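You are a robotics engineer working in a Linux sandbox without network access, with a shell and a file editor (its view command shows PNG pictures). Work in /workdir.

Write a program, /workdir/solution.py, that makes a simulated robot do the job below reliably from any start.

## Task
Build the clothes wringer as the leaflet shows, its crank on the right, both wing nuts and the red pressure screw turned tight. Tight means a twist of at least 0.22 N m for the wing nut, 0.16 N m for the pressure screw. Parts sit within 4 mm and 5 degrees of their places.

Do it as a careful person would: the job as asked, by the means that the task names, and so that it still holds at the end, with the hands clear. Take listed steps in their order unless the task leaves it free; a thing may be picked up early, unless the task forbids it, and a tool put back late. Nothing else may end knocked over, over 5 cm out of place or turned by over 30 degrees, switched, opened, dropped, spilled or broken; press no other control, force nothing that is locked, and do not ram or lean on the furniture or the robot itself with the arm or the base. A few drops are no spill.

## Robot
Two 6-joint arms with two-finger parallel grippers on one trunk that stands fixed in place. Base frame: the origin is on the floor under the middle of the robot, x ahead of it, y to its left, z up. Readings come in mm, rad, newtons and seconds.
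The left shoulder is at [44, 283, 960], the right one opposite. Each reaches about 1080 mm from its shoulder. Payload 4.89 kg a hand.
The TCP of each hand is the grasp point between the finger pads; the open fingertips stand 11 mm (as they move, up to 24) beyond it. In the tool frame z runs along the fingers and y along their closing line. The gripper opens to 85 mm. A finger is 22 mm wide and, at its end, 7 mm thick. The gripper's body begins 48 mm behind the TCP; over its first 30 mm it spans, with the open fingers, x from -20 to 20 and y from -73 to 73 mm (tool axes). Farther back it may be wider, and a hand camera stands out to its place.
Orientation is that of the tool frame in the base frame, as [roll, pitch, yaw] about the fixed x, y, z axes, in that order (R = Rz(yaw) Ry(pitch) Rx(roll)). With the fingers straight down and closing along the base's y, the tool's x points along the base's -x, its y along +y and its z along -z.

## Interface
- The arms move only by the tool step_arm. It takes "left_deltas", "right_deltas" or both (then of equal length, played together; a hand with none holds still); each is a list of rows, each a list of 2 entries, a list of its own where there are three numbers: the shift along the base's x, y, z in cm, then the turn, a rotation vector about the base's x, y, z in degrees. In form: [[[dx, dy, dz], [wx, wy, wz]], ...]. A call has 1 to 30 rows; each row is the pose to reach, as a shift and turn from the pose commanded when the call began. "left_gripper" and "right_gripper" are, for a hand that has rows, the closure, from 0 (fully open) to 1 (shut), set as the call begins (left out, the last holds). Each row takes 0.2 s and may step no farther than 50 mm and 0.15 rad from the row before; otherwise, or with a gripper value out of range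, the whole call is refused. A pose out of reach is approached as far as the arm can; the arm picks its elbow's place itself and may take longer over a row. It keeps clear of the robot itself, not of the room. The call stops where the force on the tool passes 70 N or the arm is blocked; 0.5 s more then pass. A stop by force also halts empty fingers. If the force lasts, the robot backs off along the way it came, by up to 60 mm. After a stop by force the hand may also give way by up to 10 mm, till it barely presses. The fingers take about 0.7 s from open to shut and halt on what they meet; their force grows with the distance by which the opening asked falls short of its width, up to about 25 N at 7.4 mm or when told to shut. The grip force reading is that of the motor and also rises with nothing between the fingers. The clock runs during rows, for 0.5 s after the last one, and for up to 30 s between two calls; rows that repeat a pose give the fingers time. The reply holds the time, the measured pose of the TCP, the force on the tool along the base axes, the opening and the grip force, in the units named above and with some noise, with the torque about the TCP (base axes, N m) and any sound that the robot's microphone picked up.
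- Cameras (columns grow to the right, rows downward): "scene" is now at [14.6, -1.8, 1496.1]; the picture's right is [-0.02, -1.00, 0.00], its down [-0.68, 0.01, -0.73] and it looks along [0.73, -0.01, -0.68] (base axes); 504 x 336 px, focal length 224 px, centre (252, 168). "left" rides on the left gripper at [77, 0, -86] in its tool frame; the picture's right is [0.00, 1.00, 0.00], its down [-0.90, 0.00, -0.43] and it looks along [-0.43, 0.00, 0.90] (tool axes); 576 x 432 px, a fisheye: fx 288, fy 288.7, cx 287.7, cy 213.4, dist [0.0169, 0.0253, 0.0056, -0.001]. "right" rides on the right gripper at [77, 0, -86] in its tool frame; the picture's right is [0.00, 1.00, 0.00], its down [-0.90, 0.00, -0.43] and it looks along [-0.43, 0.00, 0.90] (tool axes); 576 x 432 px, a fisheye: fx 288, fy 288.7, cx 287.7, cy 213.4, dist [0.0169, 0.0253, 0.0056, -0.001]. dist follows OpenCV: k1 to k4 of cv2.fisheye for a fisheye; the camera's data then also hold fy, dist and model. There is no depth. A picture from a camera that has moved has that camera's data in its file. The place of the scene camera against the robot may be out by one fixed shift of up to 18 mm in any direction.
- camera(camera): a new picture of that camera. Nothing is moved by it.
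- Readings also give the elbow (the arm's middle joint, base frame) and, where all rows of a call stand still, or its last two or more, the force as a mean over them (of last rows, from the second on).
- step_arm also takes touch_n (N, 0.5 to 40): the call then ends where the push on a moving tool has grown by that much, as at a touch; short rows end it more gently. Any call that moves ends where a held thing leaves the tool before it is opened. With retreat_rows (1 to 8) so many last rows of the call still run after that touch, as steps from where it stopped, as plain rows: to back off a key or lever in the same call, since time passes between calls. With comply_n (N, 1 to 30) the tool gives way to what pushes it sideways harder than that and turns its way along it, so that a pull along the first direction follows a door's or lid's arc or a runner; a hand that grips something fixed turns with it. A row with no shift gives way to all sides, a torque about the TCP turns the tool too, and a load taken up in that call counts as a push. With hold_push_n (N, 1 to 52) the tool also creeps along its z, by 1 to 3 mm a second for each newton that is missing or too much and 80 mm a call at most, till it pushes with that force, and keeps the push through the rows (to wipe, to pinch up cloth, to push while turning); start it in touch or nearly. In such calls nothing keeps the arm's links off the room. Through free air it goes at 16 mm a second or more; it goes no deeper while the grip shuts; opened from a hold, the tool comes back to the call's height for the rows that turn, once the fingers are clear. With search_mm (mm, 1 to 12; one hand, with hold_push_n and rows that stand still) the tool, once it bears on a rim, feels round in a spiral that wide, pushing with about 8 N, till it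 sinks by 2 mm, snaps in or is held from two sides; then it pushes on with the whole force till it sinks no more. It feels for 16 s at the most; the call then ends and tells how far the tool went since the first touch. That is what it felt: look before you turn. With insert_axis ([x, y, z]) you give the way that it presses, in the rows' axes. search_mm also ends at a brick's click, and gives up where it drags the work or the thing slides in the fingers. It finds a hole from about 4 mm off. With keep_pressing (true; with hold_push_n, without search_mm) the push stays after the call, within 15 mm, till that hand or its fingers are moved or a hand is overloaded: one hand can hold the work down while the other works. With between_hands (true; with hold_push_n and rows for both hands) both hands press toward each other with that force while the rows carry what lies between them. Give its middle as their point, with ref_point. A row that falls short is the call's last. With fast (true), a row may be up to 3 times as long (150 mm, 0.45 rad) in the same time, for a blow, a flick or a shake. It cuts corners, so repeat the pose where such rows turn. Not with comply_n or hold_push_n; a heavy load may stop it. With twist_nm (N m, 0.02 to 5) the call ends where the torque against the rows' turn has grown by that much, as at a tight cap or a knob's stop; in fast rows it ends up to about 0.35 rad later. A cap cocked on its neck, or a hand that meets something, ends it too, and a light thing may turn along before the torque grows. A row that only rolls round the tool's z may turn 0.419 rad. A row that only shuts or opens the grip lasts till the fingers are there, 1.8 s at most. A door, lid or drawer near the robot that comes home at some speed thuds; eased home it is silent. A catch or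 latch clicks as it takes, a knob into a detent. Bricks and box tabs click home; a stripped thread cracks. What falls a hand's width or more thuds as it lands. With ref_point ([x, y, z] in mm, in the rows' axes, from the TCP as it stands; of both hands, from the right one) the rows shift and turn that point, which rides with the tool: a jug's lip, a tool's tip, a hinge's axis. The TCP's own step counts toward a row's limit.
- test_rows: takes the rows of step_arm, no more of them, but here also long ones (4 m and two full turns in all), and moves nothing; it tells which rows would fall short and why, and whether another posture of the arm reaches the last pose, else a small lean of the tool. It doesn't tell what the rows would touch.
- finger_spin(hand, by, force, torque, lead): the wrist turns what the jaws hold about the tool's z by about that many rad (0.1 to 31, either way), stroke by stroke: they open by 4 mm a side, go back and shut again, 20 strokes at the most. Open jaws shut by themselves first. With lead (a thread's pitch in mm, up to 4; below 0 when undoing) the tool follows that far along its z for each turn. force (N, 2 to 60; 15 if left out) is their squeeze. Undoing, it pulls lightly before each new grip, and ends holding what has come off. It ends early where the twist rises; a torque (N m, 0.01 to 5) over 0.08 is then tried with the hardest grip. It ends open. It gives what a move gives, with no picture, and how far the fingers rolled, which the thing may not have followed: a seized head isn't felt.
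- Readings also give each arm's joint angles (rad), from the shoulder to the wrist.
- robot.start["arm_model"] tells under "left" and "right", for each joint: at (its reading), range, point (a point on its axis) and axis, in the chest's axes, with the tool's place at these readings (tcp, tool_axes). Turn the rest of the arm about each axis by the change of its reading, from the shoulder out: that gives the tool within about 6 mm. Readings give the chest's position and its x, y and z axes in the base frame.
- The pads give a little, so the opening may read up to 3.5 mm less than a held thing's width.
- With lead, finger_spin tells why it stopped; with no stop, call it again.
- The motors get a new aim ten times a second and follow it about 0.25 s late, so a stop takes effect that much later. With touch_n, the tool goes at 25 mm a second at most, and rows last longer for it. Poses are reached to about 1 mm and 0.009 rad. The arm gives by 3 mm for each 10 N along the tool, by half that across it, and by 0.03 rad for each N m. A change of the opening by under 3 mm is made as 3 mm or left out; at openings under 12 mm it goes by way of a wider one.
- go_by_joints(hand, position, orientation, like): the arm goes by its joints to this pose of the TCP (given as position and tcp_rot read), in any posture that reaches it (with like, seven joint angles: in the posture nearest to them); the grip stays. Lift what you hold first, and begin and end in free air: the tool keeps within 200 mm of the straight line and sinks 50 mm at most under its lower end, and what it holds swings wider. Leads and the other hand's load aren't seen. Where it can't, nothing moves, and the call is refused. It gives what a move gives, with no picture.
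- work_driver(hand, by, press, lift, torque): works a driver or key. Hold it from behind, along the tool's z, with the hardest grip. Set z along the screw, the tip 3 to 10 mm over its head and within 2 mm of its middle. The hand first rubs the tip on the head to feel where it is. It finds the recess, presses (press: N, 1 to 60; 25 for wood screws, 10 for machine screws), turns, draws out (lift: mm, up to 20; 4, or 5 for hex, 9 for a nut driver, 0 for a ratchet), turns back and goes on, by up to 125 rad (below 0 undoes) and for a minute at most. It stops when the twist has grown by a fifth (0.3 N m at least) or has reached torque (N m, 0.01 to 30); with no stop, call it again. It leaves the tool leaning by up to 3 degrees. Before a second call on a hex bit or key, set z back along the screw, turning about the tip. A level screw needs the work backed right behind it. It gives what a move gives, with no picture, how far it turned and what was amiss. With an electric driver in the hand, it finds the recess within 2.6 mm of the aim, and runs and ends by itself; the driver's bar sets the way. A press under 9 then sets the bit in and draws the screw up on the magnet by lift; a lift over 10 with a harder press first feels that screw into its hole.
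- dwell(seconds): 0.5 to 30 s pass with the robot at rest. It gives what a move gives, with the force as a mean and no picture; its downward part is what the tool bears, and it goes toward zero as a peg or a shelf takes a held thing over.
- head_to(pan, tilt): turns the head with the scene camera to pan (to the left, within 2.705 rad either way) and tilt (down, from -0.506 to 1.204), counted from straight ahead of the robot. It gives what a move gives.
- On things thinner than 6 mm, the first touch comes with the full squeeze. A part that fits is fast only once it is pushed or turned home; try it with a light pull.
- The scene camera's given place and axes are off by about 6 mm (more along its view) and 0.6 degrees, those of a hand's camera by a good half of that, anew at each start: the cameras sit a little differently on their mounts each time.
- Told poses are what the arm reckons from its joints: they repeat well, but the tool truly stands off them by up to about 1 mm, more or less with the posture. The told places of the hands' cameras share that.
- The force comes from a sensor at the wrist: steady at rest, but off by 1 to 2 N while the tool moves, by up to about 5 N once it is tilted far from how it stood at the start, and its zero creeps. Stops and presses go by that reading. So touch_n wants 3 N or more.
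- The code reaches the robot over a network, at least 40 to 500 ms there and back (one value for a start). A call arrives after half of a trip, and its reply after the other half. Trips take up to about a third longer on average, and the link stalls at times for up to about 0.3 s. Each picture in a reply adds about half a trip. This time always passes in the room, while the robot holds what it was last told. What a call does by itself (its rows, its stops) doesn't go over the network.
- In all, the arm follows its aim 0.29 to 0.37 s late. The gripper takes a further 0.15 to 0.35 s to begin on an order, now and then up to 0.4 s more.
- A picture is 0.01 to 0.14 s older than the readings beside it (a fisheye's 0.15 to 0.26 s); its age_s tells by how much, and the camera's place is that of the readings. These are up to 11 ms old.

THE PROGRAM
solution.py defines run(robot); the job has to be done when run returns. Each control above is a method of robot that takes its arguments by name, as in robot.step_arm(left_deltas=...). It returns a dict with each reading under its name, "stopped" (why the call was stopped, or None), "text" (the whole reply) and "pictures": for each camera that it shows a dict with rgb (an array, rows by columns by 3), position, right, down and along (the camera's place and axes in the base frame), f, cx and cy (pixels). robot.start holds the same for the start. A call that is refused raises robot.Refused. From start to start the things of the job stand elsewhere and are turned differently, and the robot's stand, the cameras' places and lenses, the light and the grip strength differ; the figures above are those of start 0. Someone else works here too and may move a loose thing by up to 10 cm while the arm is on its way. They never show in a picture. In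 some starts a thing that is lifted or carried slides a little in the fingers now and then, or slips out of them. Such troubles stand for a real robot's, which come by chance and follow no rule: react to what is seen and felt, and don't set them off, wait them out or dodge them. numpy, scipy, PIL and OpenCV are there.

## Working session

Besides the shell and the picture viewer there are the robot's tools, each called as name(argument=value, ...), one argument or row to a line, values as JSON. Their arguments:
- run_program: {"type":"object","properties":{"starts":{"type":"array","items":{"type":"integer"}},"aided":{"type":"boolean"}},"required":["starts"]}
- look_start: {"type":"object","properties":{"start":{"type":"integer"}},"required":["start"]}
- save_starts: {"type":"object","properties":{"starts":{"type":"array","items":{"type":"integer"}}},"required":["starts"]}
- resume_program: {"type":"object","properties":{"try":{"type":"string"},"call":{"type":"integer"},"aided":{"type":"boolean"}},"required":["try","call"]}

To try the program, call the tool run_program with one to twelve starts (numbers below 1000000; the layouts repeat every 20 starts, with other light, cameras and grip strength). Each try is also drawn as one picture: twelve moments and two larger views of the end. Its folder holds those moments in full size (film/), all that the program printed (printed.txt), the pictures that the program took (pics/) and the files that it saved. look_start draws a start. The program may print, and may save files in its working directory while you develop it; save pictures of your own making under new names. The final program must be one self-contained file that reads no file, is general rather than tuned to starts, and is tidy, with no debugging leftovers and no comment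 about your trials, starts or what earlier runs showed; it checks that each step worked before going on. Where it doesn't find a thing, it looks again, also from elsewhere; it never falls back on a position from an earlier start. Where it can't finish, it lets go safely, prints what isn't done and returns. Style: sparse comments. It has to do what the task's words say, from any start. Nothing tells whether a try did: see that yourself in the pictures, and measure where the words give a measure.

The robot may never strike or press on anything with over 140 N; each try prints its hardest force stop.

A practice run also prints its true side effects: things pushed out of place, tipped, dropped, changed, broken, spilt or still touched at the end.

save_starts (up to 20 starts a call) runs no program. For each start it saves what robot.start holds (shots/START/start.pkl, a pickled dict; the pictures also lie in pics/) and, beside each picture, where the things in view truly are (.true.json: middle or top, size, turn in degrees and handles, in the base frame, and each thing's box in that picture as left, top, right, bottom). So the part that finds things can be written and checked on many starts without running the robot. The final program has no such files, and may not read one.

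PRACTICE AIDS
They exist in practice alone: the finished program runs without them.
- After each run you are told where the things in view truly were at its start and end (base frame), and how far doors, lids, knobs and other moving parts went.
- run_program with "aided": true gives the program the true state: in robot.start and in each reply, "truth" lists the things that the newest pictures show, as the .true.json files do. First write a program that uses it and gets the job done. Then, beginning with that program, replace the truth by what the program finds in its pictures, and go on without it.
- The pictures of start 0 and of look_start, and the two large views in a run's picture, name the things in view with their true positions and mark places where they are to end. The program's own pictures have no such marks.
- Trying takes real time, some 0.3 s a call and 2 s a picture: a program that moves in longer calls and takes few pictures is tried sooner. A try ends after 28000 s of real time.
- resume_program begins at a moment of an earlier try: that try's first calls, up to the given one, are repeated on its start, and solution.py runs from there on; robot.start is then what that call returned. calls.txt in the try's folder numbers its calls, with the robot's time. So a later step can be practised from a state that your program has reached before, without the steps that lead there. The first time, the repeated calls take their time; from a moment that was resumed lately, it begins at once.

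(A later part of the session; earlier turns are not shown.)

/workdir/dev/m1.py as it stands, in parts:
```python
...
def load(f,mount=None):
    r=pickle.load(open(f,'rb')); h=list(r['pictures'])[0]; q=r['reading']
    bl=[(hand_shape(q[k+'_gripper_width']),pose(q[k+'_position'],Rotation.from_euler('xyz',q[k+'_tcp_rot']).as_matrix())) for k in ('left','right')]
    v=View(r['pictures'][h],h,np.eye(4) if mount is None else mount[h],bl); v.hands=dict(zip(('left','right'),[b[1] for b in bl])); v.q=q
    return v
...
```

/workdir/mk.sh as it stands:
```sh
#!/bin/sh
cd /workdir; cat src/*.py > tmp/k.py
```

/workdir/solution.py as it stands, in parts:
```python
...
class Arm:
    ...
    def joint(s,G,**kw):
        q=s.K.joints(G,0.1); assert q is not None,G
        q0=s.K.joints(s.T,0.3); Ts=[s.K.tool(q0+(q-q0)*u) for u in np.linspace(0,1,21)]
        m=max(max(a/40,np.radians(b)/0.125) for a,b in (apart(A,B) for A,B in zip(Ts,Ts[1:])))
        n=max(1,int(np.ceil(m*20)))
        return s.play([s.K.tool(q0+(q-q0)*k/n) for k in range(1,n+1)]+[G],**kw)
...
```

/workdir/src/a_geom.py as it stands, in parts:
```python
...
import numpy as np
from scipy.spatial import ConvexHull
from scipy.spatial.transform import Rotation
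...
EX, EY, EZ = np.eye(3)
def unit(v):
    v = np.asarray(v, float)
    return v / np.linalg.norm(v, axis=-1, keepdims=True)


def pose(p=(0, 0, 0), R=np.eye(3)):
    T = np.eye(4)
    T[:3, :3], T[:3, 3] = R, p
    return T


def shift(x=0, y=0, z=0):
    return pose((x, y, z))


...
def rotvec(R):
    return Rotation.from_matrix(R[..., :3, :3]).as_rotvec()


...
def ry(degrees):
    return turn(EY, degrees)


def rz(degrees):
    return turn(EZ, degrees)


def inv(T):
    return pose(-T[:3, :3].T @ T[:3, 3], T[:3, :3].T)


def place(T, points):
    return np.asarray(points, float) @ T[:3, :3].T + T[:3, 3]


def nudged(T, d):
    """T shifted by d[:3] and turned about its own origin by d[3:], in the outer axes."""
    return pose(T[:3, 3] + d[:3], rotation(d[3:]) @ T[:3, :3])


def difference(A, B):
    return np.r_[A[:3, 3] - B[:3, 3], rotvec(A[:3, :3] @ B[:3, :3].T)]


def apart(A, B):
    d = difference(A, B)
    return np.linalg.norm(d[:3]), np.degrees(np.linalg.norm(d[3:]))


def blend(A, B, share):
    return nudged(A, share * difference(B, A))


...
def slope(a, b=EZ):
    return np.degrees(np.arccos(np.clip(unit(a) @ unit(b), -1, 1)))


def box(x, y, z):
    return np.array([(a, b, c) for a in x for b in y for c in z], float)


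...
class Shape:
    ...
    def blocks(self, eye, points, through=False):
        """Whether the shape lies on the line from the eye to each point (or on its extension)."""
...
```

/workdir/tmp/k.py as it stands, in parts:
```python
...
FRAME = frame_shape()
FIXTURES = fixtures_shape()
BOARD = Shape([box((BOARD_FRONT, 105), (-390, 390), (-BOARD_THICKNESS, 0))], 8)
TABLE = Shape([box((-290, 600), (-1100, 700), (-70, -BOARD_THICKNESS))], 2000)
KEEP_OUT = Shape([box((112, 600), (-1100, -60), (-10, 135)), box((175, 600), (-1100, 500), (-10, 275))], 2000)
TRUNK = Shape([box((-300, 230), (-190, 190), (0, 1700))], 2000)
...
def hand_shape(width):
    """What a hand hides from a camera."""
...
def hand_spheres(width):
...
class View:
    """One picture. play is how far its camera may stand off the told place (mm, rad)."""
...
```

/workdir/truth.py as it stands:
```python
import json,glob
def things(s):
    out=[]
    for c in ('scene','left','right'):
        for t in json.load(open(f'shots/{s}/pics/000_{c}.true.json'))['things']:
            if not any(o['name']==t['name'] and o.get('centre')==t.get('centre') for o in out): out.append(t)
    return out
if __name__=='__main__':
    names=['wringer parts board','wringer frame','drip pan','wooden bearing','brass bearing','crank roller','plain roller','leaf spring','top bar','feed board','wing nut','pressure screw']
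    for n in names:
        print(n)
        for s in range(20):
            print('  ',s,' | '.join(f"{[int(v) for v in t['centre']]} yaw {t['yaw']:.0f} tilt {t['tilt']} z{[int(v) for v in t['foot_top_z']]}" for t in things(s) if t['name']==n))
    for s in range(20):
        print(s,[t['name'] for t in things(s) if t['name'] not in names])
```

View /workdir/tmp/a.png

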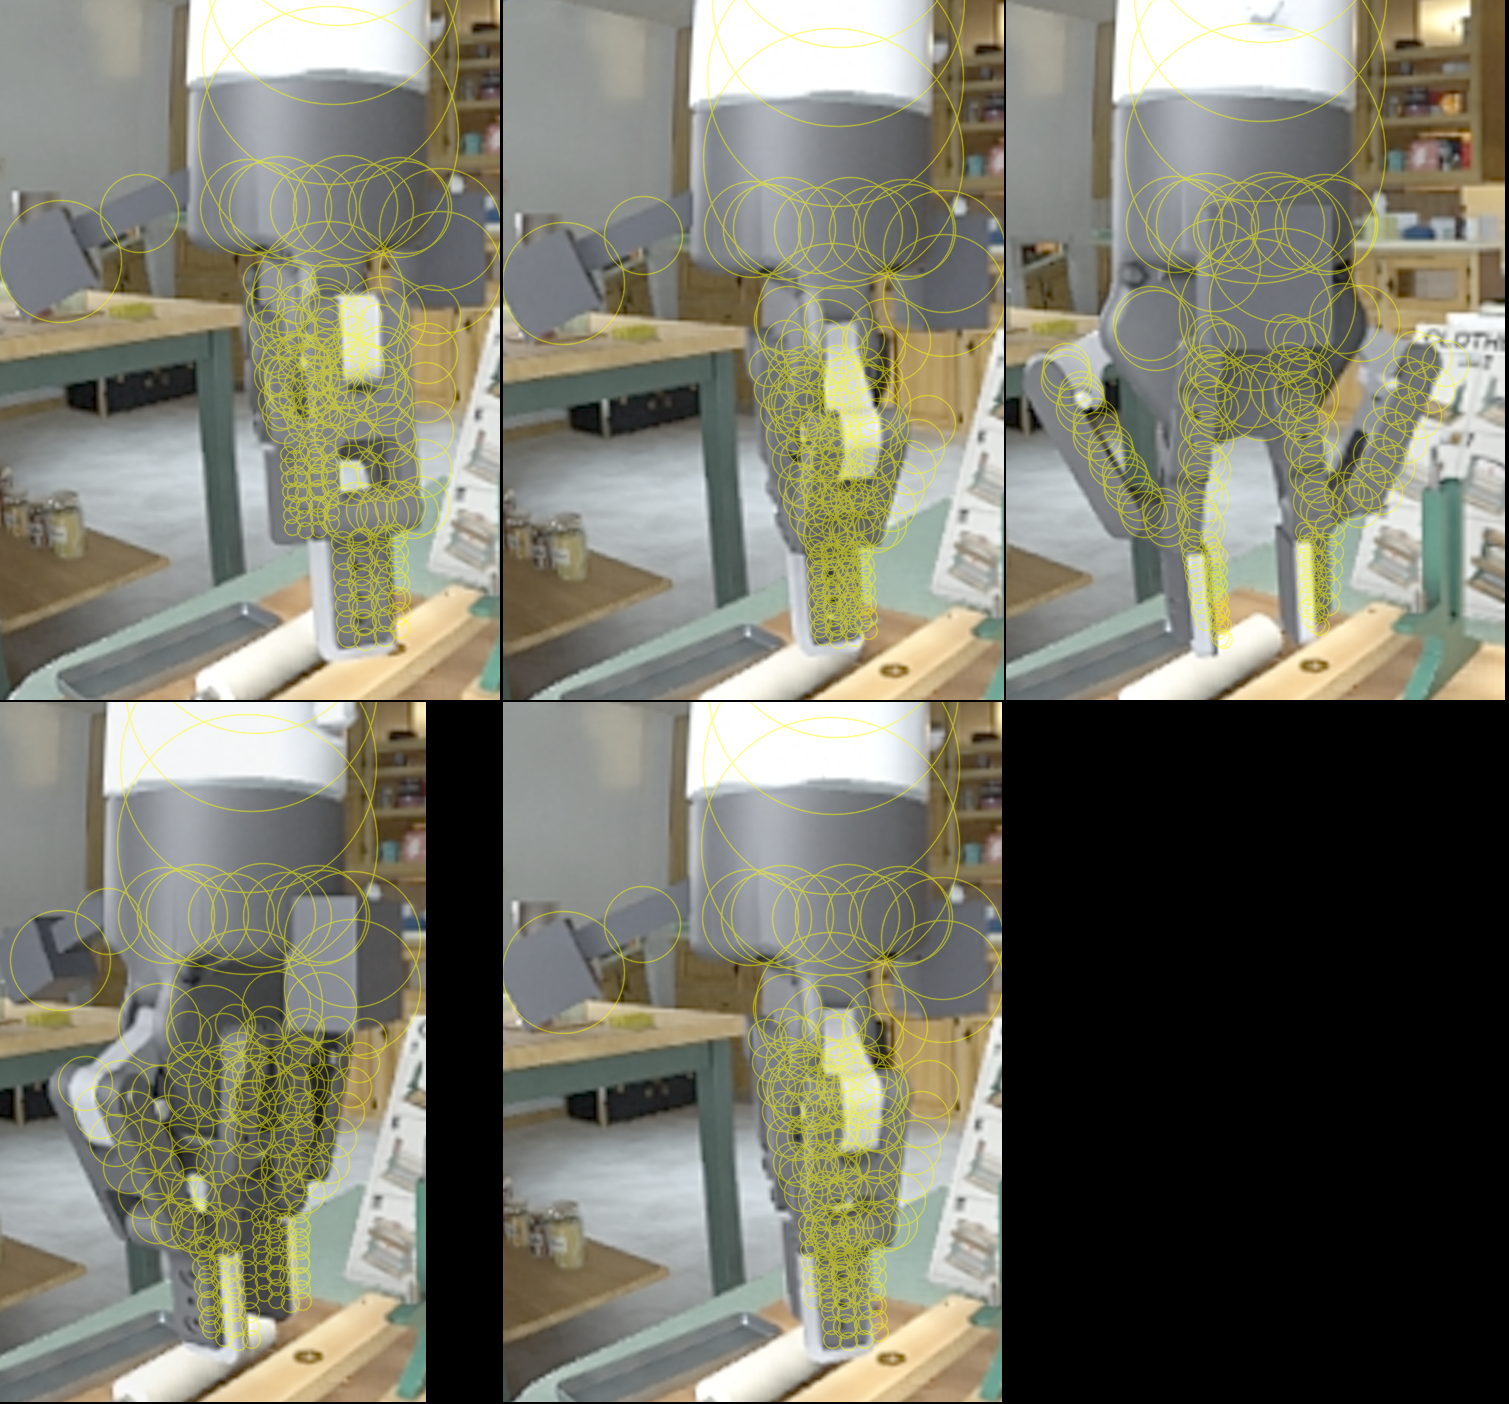

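```bash
cd /workdir && cat > src/d_kin.py <<'E'


# ---------------------------------------------------------------- kinematics, collisions and paths

UPPER_ARM, FOREARM, WRIST_SIDE, WRIST_LINK, HAND = 425.0, 392.0, 134.0, 100.0, 242.0
JOINT_LOW = np.array([-1.5, -1.2, 0.25, -1.0, 0.3, -2.95])
JOINT_HIGH = np.array([1.5, 1.85, 2.7, 4.6, 2.84, 2.95])
LEVERS = np.array([900, 900, 600, 350, 300, 150])
DOWN = np.diag([-1.0, 1, -1, 1])
LENS = np.array([77.0, 0, -86])
SIGHT = unit([-0.43, 0, 0.9])

# Spheres over the links: weights of (root, elbow, wrist, bend, head, link axis, sideways axis), and the radius.
LINK_SPHERES = np.array(
    [(0, 0, 0, 1, 0, k, 0, 43) for k in (-20, 10, 40, 70)]
    + [(0, 0, 1, 0, 0, 0, k, 44) for k in (-100, -70, -40, -10, 20)]
    + [(0, k, 1 - k, 0, 0, 0, 0, 44 + 18 * k) for k in np.linspace(0.1, 1, 10)]
    + [(k, 1 - k, 0, 0, 0, 0, -138, 66) for k in np.linspace(0, 0.75, 6)])


def cross(a, b):
    return np.array([a[1] * b[2] - a[2] * b[1], a[2] * b[0] - a[0] * b[2], a[0] * b[1] - a[1] * b[0]])


class Linkage:
    """One arm in its elbow-up posture; side is 1 on the left and -1 on the right."""

    def __init__(self, side, root):
        self.side, self.root = side, root

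    def chain(self, qs):
        """The tool poses and link spheres for rows of joint angles."""
        s, q = self.side, np.reshape(qs, (-1, 6)).T[..., None]
        out, across = np.cos(q[0]) * EX - s * np.sin(q[0]) * EY, s * np.sin(q[0]) * EX + np.cos(q[0]) * EY
        way = lambda angle: np.sin(angle) * out + np.cos(angle) * EZ
        elbow = self.root + UPPER_ARM * way(q[1])
        wrist = elbow + FOREARM * way(q[1] + q[2])
        link = way(q[1] + q[2] - q[3] + np.pi / 2)
        z = np.sin(q[4]) * np.cross(across, link) - s * np.cos(q[4]) * across
        x = -np.cos(q[5]) * link + s * np.sin(q[5]) * np.cross(z, link)
        bend = wrist - s * WRIST_SIDE * across
        head = bend + WRIST_LINK * link
        tools = np.tile(np.eye(4), (len(z), 1, 1))
        tools[:, :3] = np.stack([x, np.cross(z, x), z, head + HAND * z], 2)
        centres = LINK_SPHERES[:, :7] @ np.stack([self.root + 0 * z, elbow, wrist, bend, head, link, s * across], 1)
        return tools, np.dstack([centres, np.tile(LINK_SPHERES[:, 7], (len(z), 1))])

    def spheres(self, qs, hand):
        tools, links = self.chain(qs)
        return np.concatenate([carried(tools, hand), links], 1)

    def joints(self, T, slack=0.0):
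        """The joint angles for a tool pose, or None where it is out of reach."""
        s, x, z = self.side, T[:3, 0], T[:3, 2]
        head = T[:3, 3] - HAND * z - self.root
        radius2 = head[0] ** 2 + head[1] ** 2 - WRIST_SIDE ** 2
        if radius2 < 1e4:
            return None
        azimuth = np.arctan2(head[1], head[0]) + s * np.arctan2(WRIST_SIDE, np.sqrt(radius2))
        out = np.array([np.cos(azimuth), np.sin(azimuth), 0])
        across = cross(EZ, out)
        link = unit(cross(z, across) + 1e-9)
        r, h = (head - WRIST_LINK * link) @ out, head[2] - WRIST_LINK * link[2]
        cosine = (r * r + h * h - UPPER_ARM ** 2 - FOREARM ** 2) / (2 * UPPER_ARM * FOREARM)
        if abs(cosine) > 1:
            return None
        elbow = np.arccos(cosine)
        shoulder = np.arctan2(r, h) - np.arctan2(FOREARM * np.sin(elbow), UPPER_ARM + FOREARM * cosine)
        pitch = shoulder + elbow + np.pi / 2 - np.arctan2(link @ out, link[2])
        q = np.array([-s * azimuth, shoulder, elbow, (pitch + 1.3) % (2 * np.pi) - 1.3,
                      np.arccos(np.clip(-s * (z @ across), -1, 1)),
                      np.arctan2(s * (x @ cross(z, link)), -(x @ link))])
        return q if np.all((q > JOINT_LOW - slack) & (q < JOINT_HIGH + slack)) else None

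    def along(self, tools, slack=0.0):
        """The joint angles for a run of nearby poses, or None unless the arm passes through all of them."""
        qs = []
        for T in tools:
            q = self.joints(T, slack)
            if q is None or (qs and np.abs(q - qs[-1]).max() > 1):
                return None
            qs.append(q)
        return np.array(qs)


def strain(q):
    """A cost for postures near the stretched elbow, the straight wrist or the end of the last joint."""
    return np.maximum([3 * (0.55 - q[2]), 3 * (abs(q[4] - np.pi / 2) - 1), 2 * (abs(q[5]) - 2.6)], 0).sum()


def carried(poses, spheres):
    poses = np.reshape(poses, (-1, 4, 4))
    centres = spheres[:, :3] @ poses[:, :3, :3].transpose(0, 2, 1) + poses[:, None, :3, 3]
    return np.dstack([centres, np.tile(spheres[:, 3], (len(poses), 1))])


class Cloud:
    """Spheres as an obstacle."""

    def __init__(self, spheres):
        self.centres, self.radii = spheres[:, :3], spheres[:, 3:]
        low, high = (self.centres - self.radii).min(0), (self.centres + self.radii).max(0)
        self.middle, self.half = (low + high) / 2, (high - low) / 2

    def gap(self, points):
        return (cdist(self.centres, points) - self.radii).min(0)


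def clearance(spheres, obstacles, cap=15.0):
    """For each set of spheres, its least distance from the obstacles, counted up to cap."""
    flat = spheres.reshape(-1, 4)
    least = np.full(len(flat), float(cap))
    for shape, T in obstacles:
        points = (flat[:, :3] - T[:3, 3]) @ T[:3, :3]
        beyond = np.abs(points - shape.middle) - shape.half
        near = np.flatnonzero(np.maximum(np.maximum(beyond[:, 0], beyond[:, 1]), beyond[:, 2]) - flat[:, 3] < least)
        for k in range(0, len(near), 4000):
            some = near[k:k + 4000]
            least[some] = np.minimum(least[some], shape.gap(points[some]) - flat[some, 3])
    return least.reshape(spheres.shape[:2]).min(1, initial=cap)


def find_path(linkage, start, goal, hand, obstacles, margin=14):
    """A smooth curve of joint angles that keeps clear of the obstacles, or None."""
    rise, draw_in = np.array([0, -1, 0, -1, 0, 0]), np.array([0, -0.55, 1, 0.45, 0, 0])
    random = np.random.default_rng(0)
    detours = [(k * rise, k * rise) for k in (0, 0.12, 0.25, 0.4)]
    for size in np.linspace(0.3, 1.1, 90):
        detours.append([size * (random.uniform(0, 0.8) * rise + random.uniform(-0.1, 1.3) * draw_in
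                                + random.normal(0, (0.2, 0, 0, 0.4, 0.4, 0.5))) for _ in range(2)])
    ends = np.maximum(clearance(linkage.spheres([start, goal], hand), obstacles, margin), -2) - 1.5
    for first, second in detours:
        knots = np.array([start, 0.85 * start + 0.15 * goal + first, 0.15 * start + 0.85 * goal + second, goal])
        span = np.abs(np.diff(knots, axis=0) * LEVERS).sum()
        u = np.linspace(0, 1, int(span / 15) + 8)[:, None]
        qs = np.hstack([(1 - u) ** 3, 3 * u * (1 - u) ** 2, 3 * u * u * (1 - u), u ** 3]) @ knots
        low, high = np.min([JOINT_LOW, start, goal], 0) - 1e-6, np.max([JOINT_HIGH, start, goal], 0) + 1e-6
        if np.any((qs < low) | (qs > high)):
            continue
        away = [np.linalg.norm((qs - q) * LEVERS, axis=1) for q in (start, goal)]
        needed = np.minimum(margin, np.minimum(*(end + 0.08 * d for end, d in zip(ends, away))))
        if all(np.all(clearance(linkage.spheres(qs[k::6], hand), obstacles, margin) >= needed[k::6])
               for k in (0, 3, 1, 4, 2, 5)):
            return qs
    return None


def timed(linkage, qs):
    """The tool poses, one for each row, that play a curve of joint angles with a soft start and stop."""
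    tools = linkage.chain(qs)[0]
    turns = np.linalg.norm(rotvec(tools[1:, :3, :3] @ tools[:-1, :3, :3].transpose(0, 2, 1)), axis=1)
    rows = np.max([np.linalg.norm(np.diff(tools[:, :3, 3], axis=0), axis=1) / 44, turns / 0.135,
                   np.abs(np.diff(qs, axis=0)).max(1) / 0.17], 0)
    clock = np.r_[0, np.cumsum(rows + 1e-9)]
    count = int(clock[-1]) + 3
    pace = np.minimum(np.minimum(np.arange(count) + 1, count - np.arange(count)) * 0.4, 1)
    moments = np.cumsum(pace) / pace.sum() * clock[-1]
    if np.diff(np.r_[0, moments]).max() > 1:
        moments = np.linspace(0, clock[-1], count + 1)[1:]
    return list(linkage.chain(np.column_stack([np.interp(moments, clock, q) for q in qs.T]))[0])
E
sed -i 's/^from scipy.spatial import ConvexHull/from scipy.spatial import ConvexHull\nfrom scipy.spatial.distance import cdist/' src/a_geom.py
cat > src/f_cell.py <<'E'


# ---------------------------------------------------------------- the robot and what it knows of the table

OPEN = 85
AIMS = [rz(azimuth) @ ry(-lean) @ DOWN @ rz(roll) for lean in (5, 20, 35, 50, 65, 80)
        for azimuth in range(0, 360, 90 if lean < 10 else 20) for roll in range(0, 360, 45)]


class Setback(Exception):
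    """A step went wrong and has to be thought over."""


class Part:
    def __init__(self, kind):
        self.kind, self.shape = kind, kind.shape
        self.T, self.seat = None, None

    @property
    def middle(self):
        return place(self.T, self.shape.middle)


class Arm:
    def __init__(self, name, side, start):
        self.name, self.side = name, side
        self.linkage = Linkage(side, np.add(start["chest position"], start["arm_model"][name]["point"][0]))
        self.home = shift(500, side * 440, 1080) @ DOWN
        self.mount, self.load, self.grip, self.other = np.eye(4), None, None, None
        self.read(start)

    def read(self, reply):
        get = lambda key: np.array(reply[f"{self.name}_{key}"], float)
        self.T = pose(get("position"), Rotation.from_euler("xyz", get("tcp_rot")).as_matrix())
        self.q, self.width = np.delete(get("joint angles"), 2), float(get("gripper_width"))
        self.force, self.torque = get("contact_force"), get("wrist_torque")
        if self.load:
            self.load.T = self.T @ self.grip

    def hand(self, width=None):
        """The spheres of the hand and its load, in the tool's axes."""
        spheres = hand_spheres(round(self.width if width is None else width))
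        return np.vstack([spheres, carried(self.grip, self.load.shape.spheres)[0]]) if self.load else spheres

    def cloud(self, poses=()):
        qs = [q for q in (self.linkage.joints(T, 0.1) for T in poses) if q is not None]
        return Cloud(self.linkage.spheres([self.q] + qs, self.hand()).reshape(-1, 4)), np.eye(4)

    def blocker(self):
        return hand_shape(round(self.width)), self.T


class Cell:
    def __init__(self, robot):
        self.robot = robot
        self.arms = [Arm("left", 1, robot.start), Arm("right", -1, robot.start)]
        self.arms[0].other, self.arms[1].other = self.arms[::-1]
        self.board, self.frame, self.parts = None, None, []

    def bodies(self, *without):
        """The frame and the parts, as pairs of shape and pose."""
        return [(FRAME, self.frame)] + [(p.shape, p.T) for p in self.parts if p.T is not None and p not in without]

    def obstacles(self, *without):
        if self.frame is None:
            return [(TRUNK, np.eye(4))]
        held = [arm.load for arm in self.arms]
        return ([(shape, self.board) for shape in (TABLE, BOARD, FIXTURES, KEEP_OUT)] + [(TRUNK, np.eye(4))]
                + self.bodies(*without, *held))

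    def follow(self, arm, poses, width=None, **options):
        """Plays tool poses as rows; returns whether a touch or a twist ended them early."""
        base = arm.T
        if width is not None:
            options[arm.name + "_gripper"] = float(np.clip(1 - width / 85.3, 0, 1))
        for k in range(0, len(poses), 30):
            steps = [difference(T, base) for T in poses[k:k + 30]]
            rows = [[(d[:3] / 10).tolist(), np.degrees(d[3:]).tolist()] for d in steps]
            try:
                reply = self.robot.step_arm(**{arm.name + "_deltas": rows}, **options)
            except self.robot.Refused as error:
                raise Setback(f"a move was refused: {error}")
            for each in self.arms:
                each.read(reply)
            stopped = reply["stopped"] or ""
            if "left the tool" in stopped:
                raise Setback("the part slipped out of the fingers")
            if "as much as was asked" in stopped:
                return True
            if stopped or "out of reach" in reply["text"]:
                raise Setback(stopped or "a pose was out of reach")
            base = poses[k:k + 30][-1]
        return False

    def line(self, arm, goal, pace=30, **options):
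        """Moves the tool straight to the goal, by pace mm a row."""
        mm, degrees = apart(goal, arm.T)
        count = int(max(mm / pace, degrees / 7)) + 1
        return self.follow(arm, [blend(arm.T, goal, (k + 1) / count) for k in range(count)] + [goal], **options)

    def settle(self, arm, goal):
        for _ in range(3):
            mm, degrees = apart(goal, arm.T)
            if mm < 0.25 and degrees < 0.12:
                break
            self.line(arm, goal, 10)

    def jaws(self, arm, width):
        self.follow(arm, [arm.T], width)

    def path_to(self, arm, goal, width=None):
        q = arm.linkage.joints(goal, 0.05)
        if q is None:
            return None
        hand = np.unique(np.vstack([arm.hand(), arm.hand(width)]), axis=0)
        return find_path(arm.linkage, arm.q, q, hand, self.obstacles() + [arm.other.cloud()])

    def travel(self, arm, goal, width=None, path=None):
        path = self.path_to(arm, goal, width) if path is None else path
        if path is None:
            raise Setback("there is no free way for the arm")
        self.follow(arm, timed(arm.linkage, path) + [goal], width)

    def park(self, arm):
        if apart(arm.T, arm.home)[0] > 20:
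            self.travel(arm, arm.home)

    def view(self, arm):
        picture = self.robot.camera(camera=arm.name)["pictures"][arm.name]
        return View(picture, arm.name, arm.mount, [arm.blocker(), arm.other.blocker()])

    def look(self, arm, points, distance, lean=25, unlike=(), hiders=(), shun=(), width=OPEN):
        """Takes a picture of the points from about this distance and lean, and from another side than the
        views in unlike. Returns None where the arm finds no such place."""
        centre, options = points.mean(0), []
        for reach in (distance, 1.3 * distance, 1.7 * distance):
            for aim in AIMS:
                sight, R = aim[:3, 2], (aim @ ry(18))[:3, :3]
                T = pose(centre - reach * sight - R @ LENS, R)
                q = arm.linkage.joints(T, -0.05)
                if q is not None:
                    alike = sum(max(0, 50 - slope(sight, centre - v.eye)) / 15
                                + max(0, 60 - slope(R[:, 1], v.T[:3, 0])) / 60 * (v.name == arm.name) for v in unlike)
                    cost = (0.5 * np.abs(q - arm.q).max() + strain(q) + abs(slope(sight, -EZ) - lean) / 25
                            + alike + 4 * (reach / distance - 1))
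                    options.append((cost, q, T))
        options.sort(key=lambda option: option[0])
        obstacles, hand, rated = self.obstacles() + [arm.other.cloud(), *shun], arm.hand(width), []
        for cost, q, T in options:
            if len(rated) > 4 and cost > sorted(r[0] for r in rated)[2]:
                break
            if clearance(arm.linkage.spheres(q, hand), obstacles, 18)[0] >= 18:
                eye = place(T, LENS)
                seen = unit(points - eye) @ T[:3, :3] @ SIGHT > 0.72
                for shape, at in [(hand_shape(width), T), arm.other.blocker(), *hiders]:
                    seen &= ~shape.blocks(place(inv(at), eye), place(inv(at), points))
                rated.append((cost + 6 * (1 - seen.mean()), T))
        for _, T in sorted(rated, key=lambda r: r[0])[:6]:
            path = self.path_to(arm, T, width)
            if path is not None:
                self.travel(arm, T, width, path)
                return self.view(arm)
        return None
E
cat > dev/collect.py <<'E'
import pickle,time
class Kind:
    def __init__(s,shape): s.shape=shape
def run(robot):
    np.set_printoptions(precision=2,suppress=True,linewidth=160)
    c=Cell(robot); L,Q=c.arms; out=[]
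    cam=robot.camera; seen={}
    def camera(**k):
        r=cam(**k); p=dict(r['pictures'][k['camera']]); p['rgb']=cv2.imencode('.png',p['rgb'])[1]
        out.append(dict(tag=tag,name=k['camera'],picture=p,truth=r['truth'],hands={a.name:(a.T,a.width) for a in c.arms})); 
        for t in r['truth']: seen[t['name'],tuple(t.get('centre',()))]=t
        return r
    robot.camera=camera
    tag='over'
    for a in c.arms:
        c.travel(a,shift(620,a.side*230,1090)@rz(-a.side*30)@ry(-20)@DOWN); c.view(a)
    fr=[t for t in seen.values() if t['name']=='wringer frame'][0]
    c.frame=c.board=F=shift(*fr['centre'][:2],749)@rz(fr['yaw']+90)
    for a in c.arms:
        c.park(a.other); vs=[]; tag='survey'; s=a.side
        for x,y,z,d,lean,w in (((-200,60),(170,380),(0,),320,10,85),((-250,-80),(-40,200),(0,),280,15,85),((-66,66),(0,128),(0,200),300,55,50),((-200,66),(0,330),(0,100),360,45,85),((-66,66),(-60,128),(0,180),330,25,20)):
            t0=time.process_time(); v=c.look(a,place(F,box(x,np.array(y)*s,z)),d,lean,vs[-2:],width=w); print(a.name,v is not None and v.eye-F[:3,3],time.process_time()-t0); vs.append(v)
    small=[t for t in seen.values() if t['name'] in('wooden bearing','brass bearing','wing nut','pressure screw')]
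    small.sort(key=lambda t:t['centre'][1])
    for t in small:
        a=L if t['centre'][1]>0 else Q; c.park(a.other); tag=('close',t['name'],t['centre']); vs=[]
        for lean in (15,35):
            vs.append(c.look(a,box((-15,15),(-15,15),(0,))+t['centre'],180,lean,vs,[(FRAME,F),(FIXTURES,F)]))
    pickle.dump(out,open('data.pkl','wb'))
E
./mk.sh; cat tmp/k.py dev/collect.py > solution.py; cat > dev/fake.py <<'E'
import pickle,sys,json,numpy as np
from scipy.spatial.transform import Rotation
sys.path[:0]=['/workdir']
import truth
class Fake:
    """kinematic stand-in for the robot: moves exactly, returns the start pictures"""
    class Refused(Exception): pass
    def __init__(s,n,K):
        s.start=pickle.load(open(f'/workdir/shots/{n}/start.pkl','rb')); s.r=dict(s.start); s.K=K; s.truth=truth.things(n); s.t=0
        s.L={h:K.Linkage(k,np.array([60,420*k,960.])) for h,k in (('left',1),('right',-1))}
    def step_arm(s,**a):
        K=s.K; s.r=r=dict(s.r); r['stopped']=None; r['text']=''
        for h in ('left','right'):
            if h+'_deltas' in a:
                T0=K.pose(r[h+'_position'],Rotation.from_euler('xyz',r[h+'_tcp_rot']).as_matrix()); P=T0
                for d,w in a[h+'_deltas']:
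                    T=K.nudged(T0,np.r_[np.array(d)*10,np.radians(w)]); mm,dg=K.apart(T,P); assert mm<=50 and np.radians(dg)<=0.15,(mm,dg); P=T
                    q=s.L[h].joints(T,0.2); assert q is not None,T
                r[h+'_position']=T[:3,3]; r[h+'_tcp_rot']=Rotation.from_matrix(T[:3,:3]).as_euler('xyz'); r[h+'_joint angles']=np.insert(q,2,0)
                if h+'_gripper' in a: r[h+'_gripper_width']=85.3*(1-a[h+'_gripper'])
                s.t+=0.2*len(a[h+'_deltas'])+0.8
        return r
    def camera(s,camera):
        r=dict(s.r); p=dict(s.start['pictures'][camera]); K=s.K
        T=lambda r:K.pose(r[camera+'_position'],Rotation.from_euler('xyz',r[camera+'_tcp_rot']).as_matrix())
        D=T(r)@K.inv(T(s.start)); p['position']=K.place(D,p['position'])
        for k in ('right','down','along'): p[k]=D[:3,:3]@p[k]
        r['pictures']={camera:p}; r['truth']=s.truth; s.t+=0.3
        return r
E
export OMP_NUM_THREADS=1 OPENBLAS_NUM_THREADS=1; cd tmp; python3 -c "
import sys; sys.path[:0]=['/workdir','/workdir/dev']
import solution,fake,time
for n in (5,2):
    f=fake.Fake(n,solution); t=time.time(); solution.run(f); print(f.t,time.time()-t)
"; python3 - <<'E'
import pickle,numpy as np
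from scipy.spatial.transform import Rotation
for n in range(20):
    r=pickle.load(open(f'/workdir/shots/{n}/start.pkl','rb')); R=Rotation.from_euler('xyz',r['left_tcp_rot']).as_matrix(); p=r['pictures']['left']
    print(n,r['left_position'],r['right_position'],(R.T@(np.array(p['position'])-r['left_position'])).round(1),(R.T@p['along']).round(3),round(p['f'],1),p['cx'],p['cy'])
E
```

```text
0 [659.6, 213.0, 1048.1] [528.7, -298.1, 1019.6] [ 76.9   0.2 -85.7] [-0.431 -0.001  0.902] 288.0 287.7 213.4
1 [521.4, 206.2, 1070.0] [647.9, -266.9, 1012.4] [ 77.1  -0.4 -85.5] [-0.429 -0.001  0.903] 288.0 287.7 213.4
2 [504.6, 244.3, 1112.0] [648.8, -216.5, 1023.7] [ 76.9  -0.2 -85.8] [-0.428  0.     0.904] 288.0 287.7 213.4
3 [527.2, 189.6, 1059.1] [645.5, -290.4, 1091.5] [ 76.8  -0.  -85.5] [-0.429 -0.001  0.903] 288.0 287.7 213.4
4 [679.5, 282.6, 1029.2] [612.2, -280.6, 1110.1] [ 76.6  -0.1 -85.6] [-0.429  0.001  0.903] 288.0 287.7 213.4
5 [546.8, 121.4, 1016.5] [549.3, -323.1, 1043.5] [ 76.9  -0.2 -85.5] [-0.431  0.     0.902] 288.0 287.7 213.4
6 [590.8, 148.1, 1017.5] [667.8, -362.3, 1079.7] [ 76.8  -0.1 -85.3] [-0.431  0.     0.902] 288.0 287.7 213.4
7 [638.3, 348.7, 1031.9] [530.5, -183.0, 1087.0] [ 77.2  -0.2 -85. ] [-0.429  0.     0.903] 288.0 287.7 213.4
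8 [656.3, 361.4, 1095.6] [539.9, -150.9, 1048.3] [ 77.3  -0.1 -85.2] [-0.43   0.     0.903] 288.0 287.7 213.4
9 [675.5, 356.5, 1010.3] [555.9, -251.7, 1099.0] [ 77.2   0.1 -85.4] [-0.431 -0.     0.903] 288.0 287.7 213.4
10 [675.6, 313.5, 1082.0] [547.8, -118.6, 1058.4] [ 77.2  -0.3 -85.3] [-0.431 -0.001  0.902] 288.0 287.7 213.4
11 [663.8, 241.6, 1035.9] [545.2, -266.2, 1092.6] [ 76.9   0.5 -85.6] [-0.431  0.001  0.902] 288.0 287.7 213.4
12 [639.4, 353.6, 1028.5] [646.0, -173.7, 1033.8] [ 76.5   0.3 -84.8] [-0.43  -0.001  0.903] 288.0 287.7 213.4
13 [513.5, 225.1, 1039.6] [666.9, -319.7, 1051.3] [ 76.8   0.2 -85.6] [-0.43  -0.001  0.903] 288.0 287.7 213.4
14 [644.5, 166.5, 1030.1] [657.3, -280.4, 1044.5] [ 76.6   0.4 -85.5] [-0.43  -0.001  0.903] 288.0 287.7 213.4
15 [546.9, 272.0, 1081.0] [597.5, -233.6, 1100.2] [ 76.8  -0.8 -85.5] [-0.429  0.002  0.903] 288.0 287.7 213.4
16 [533.3, 172.7, 1069.6] [612.1, -331.0, 1084.3] [ 76.8   0.1 -85.3] [-0.43  -0.001  0.903] 288.0 287.7 213.4
17 [547.9, 118.5, 1104.6] [618.5, -424.7, 1095.2] [ 76.6  -0.4 -85.4] [-0.431 -0.     0.902] 288.0 287.7 213.4
18 [539.4, 304.9, 1054.7] [616.3, -224.4, 1103.4] [ 76.7  -0.2 -85.4] [-0.43  -0.     0.903] 288.0 287.7 213.4
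19 [576.8, 214.0, 1039.0] [497.7, -257.9, 1072.5] [ 76.9  -0.2 -85.2] [-0.43   0.001  0.903] 288.0 287.7 213.4Traceback (most recent call last):
  File "<string>", line 5, in <module>
    f=fake.Fake(n,solution); t=time.time(); solution.run(f); print(f.t,time.time()-t)
  File "/workdir/dev/fake.py", line 9, in __init__
    s.start=pickle.load(open(f'/workdir/shots/{n}/start.pkl','rb')); s.r=dict(s.start); s.K=K; s.truth=truth.things(n); s.t=0
                                                                                                       ~~~~~~~~~~~~^^^
  File "/workdir/truth.py", line 5, in things
    for t in json.load(open(f'shots/{s}/pics/000_{c}.true.json'))['things']:
                       ~~~~^^^^^^^^^^^^^^^^^^^^^^^^^^^^^^^^^^^^^
FileNotFoundError: [Errno 2] No such file or directory: 'shots/5/pics/000_scene.true.json'
```

```bash
cd /workdir && ls -la . src dev tmp runs && cat mk.sh && cat truth.py
```

```text
.:
total 104
drwxr-xr-x 10 agent agent  4096 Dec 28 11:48 .
drwxr-xr-x 22 root  root   4096 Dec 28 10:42 ..
drwx------  3 agent agent  4096 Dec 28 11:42 .config
drwxr-xr-x  2 agent agent  4096 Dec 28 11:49 dev
-rw-r--r--  1 agent agent  1122 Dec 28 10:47 kin.py
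-rwxr-xr-x  1 agent agent    47 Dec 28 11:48 mk.sh
drwxr-xr-x  2 agent agent  4096 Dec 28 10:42 pics
drwxr-xr-x 14 agent agent  4096 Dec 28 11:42 runs
drwxr-xr-x 22 agent agent  4096 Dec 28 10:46 shots
-rw-r--r--  1 agent agent 40500 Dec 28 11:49 solution.py
drwxr-xr-x  2 agent agent  4096 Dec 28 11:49 src
drwxr-xr-x  3 agent agent  4096 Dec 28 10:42 start0
drwxr-xr-x  2 agent agent  4096 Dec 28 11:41 tmp
-rw-r--r--  1 agent agent  2814 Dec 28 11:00 tool.py
-rw-r--r--  1 agent agent   846 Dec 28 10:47 truth.py
-rw-r--r--  1 agent agent   270 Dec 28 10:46 up.py

dev:
total 84
drwxr-xr-x  2 agent agent 4096 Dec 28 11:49 .
drwxr-xr-x 10 agent agent 4096 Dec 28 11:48 ..
-rw-r--r--  1 agent agent 1782 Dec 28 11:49 collect.py
-rw-r--r--  1 agent agent 1181 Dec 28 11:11 dv.py
-rw-r--r--  1 agent agent 1128 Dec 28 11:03 e1.py
-rw-r--r--  1 agent agent 5455 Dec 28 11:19 e2.py
-rw-r--r--  1 agent agent 2177 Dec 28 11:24 e3.py
-rw-r--r--  1 agent agent 1588 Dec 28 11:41 e4.py
-rw-r--r--  1 agent agent 1724 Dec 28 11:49 fake.py
-rw-r--r--  1 agent agent  437 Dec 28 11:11 gr.py
-rw-r--r--  1 agent agent 2194 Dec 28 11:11 m1.py
-rw-r--r--  1 agent agent 1165 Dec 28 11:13 m2.py
-rw-r--r--  1 agent agent 1292 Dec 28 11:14 m3.py
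-rw-r--r--  1 agent agent 1532 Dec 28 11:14 m4.py
-rw-r--r--  1 agent agent 5379 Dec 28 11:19 shapes.py
-rw-r--r--  1 agent agent  516 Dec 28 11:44 t1.py
-rw-r--r--  1 agent agent  926 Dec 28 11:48 t2.py
-rw-r--r--  1 agent agent 2260 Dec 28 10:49 x0.py
-rw-r--r--  1 agent agent 2289 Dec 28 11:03 x1.py

runs:
total 56
drwxr-xr-x 14 agent agent 4096 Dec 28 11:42 .
drwxr-xr-x 10 agent agent 4096 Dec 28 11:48 ..
drwxr-xr-x  3 agent agent 4096 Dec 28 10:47 002_start1
drwxr-xr-x  4 agent agent 4096 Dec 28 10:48 003_start0
drwxr-xr-x  4 agent agent 4096 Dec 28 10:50 004_start9
drwxr-xr-x  4 agent agent 4096 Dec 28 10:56 005_start9
drwxr-xr-x  4 agent agent 4096 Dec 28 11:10 006_start15
drwxr-xr-x  4 agent agent 4096 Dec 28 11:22 007_start15
drwxr-xr-x  4 agent agent 4096 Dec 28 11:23 007_start2
drwxr-xr-x  4 agent agent 4096 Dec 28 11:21 007_start9
drwxr-xr-x  4 agent agent 4096 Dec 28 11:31 008_start15
drwxr-xr-x  4 agent agent 4096 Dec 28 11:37 009_start9
drwxr-xr-x  4 agent agent 4096 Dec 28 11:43 010_start11
drwxr-xr-x  4 agent agent 4096 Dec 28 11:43 010_start8

src:
total 52
drwxr-xr-x  2 agent agent 4096 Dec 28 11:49 .
drwxr-xr-x 10 agent agent 4096 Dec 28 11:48 ..
-rw-r--r--  1 agent agent 6639 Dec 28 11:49 a_geom.py
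-rw-r--r--  1 agent agent 7251 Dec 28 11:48 b_shapes.py
-rw-r--r--  1 agent agent 9264 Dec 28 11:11 c_vision.py
-rw-r--r--  1 agent agent 8088 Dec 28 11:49 d_kin.py
-rw-r--r--  1 agent agent 7476 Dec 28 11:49 f_cell.py

tmp:
total 13428
drwxr-xr-x  2 agent agent    4096 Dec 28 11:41 .
drwxr-xr-x 10 agent agent    4096 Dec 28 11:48 ..
-rw-r--r--  1 agent agent 2515951 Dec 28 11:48 a.png
-rw-r--r--  1 agent agent 2263386 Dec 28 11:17 b.png
-rw-r--r--  1 agent agent 1485454 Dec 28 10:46 c.png
-rw-r--r--  1 agent agent   38718 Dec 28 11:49 k.py
-rw-r--r--  1 agent agent 3694673 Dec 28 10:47 m0.png
-rw-r--r--  1 agent agent    2146 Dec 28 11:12 m1.pkl
-rw-r--r--  1 agent agent 3714741 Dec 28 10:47 m1.png
-rw-r--r--  1 agent agent    3694 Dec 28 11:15 m3.pkl
-rw-r--r--  1 agent agent    2419 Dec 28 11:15 m3.txt
-rw-r--r--  1 agent agent    1297 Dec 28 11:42 top.txt
#!/bin/sh
cd /workdir; cat src/*.py > tmp/k.py
import json,glob
def things(s):
    out=[]
    for c in ('scene','left','right'):
        for t in json.load(open(f'shots/{s}/pics/000_{c}.true.json'))['things']:
            if not any(o['name']==t['name'] and o.get('centre')==t.get('centre') for o in out): out.append(t)
    return out
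if __name__=='__main__':
    names=['wringer parts board','wringer frame','drip pan','wooden bearing','brass bearing','crank roller','plain roller','leaf spring','top bar','feed board','wing nut','pressure screw']
    for n in names:
        print(n)
        for s in range(20):
            print('  ',s,' | '.join(f"{[int(v) for v in t['centre']]} yaw {t['yaw']:.0f} tilt {t['tilt']} z{[int(v) for v in t['foot_top_z']]}" for t in things(s) if t['name']==n))
    for s in range(20):
        print(s,[t['name'] for t in things(s) if t['name'] not in names])
```

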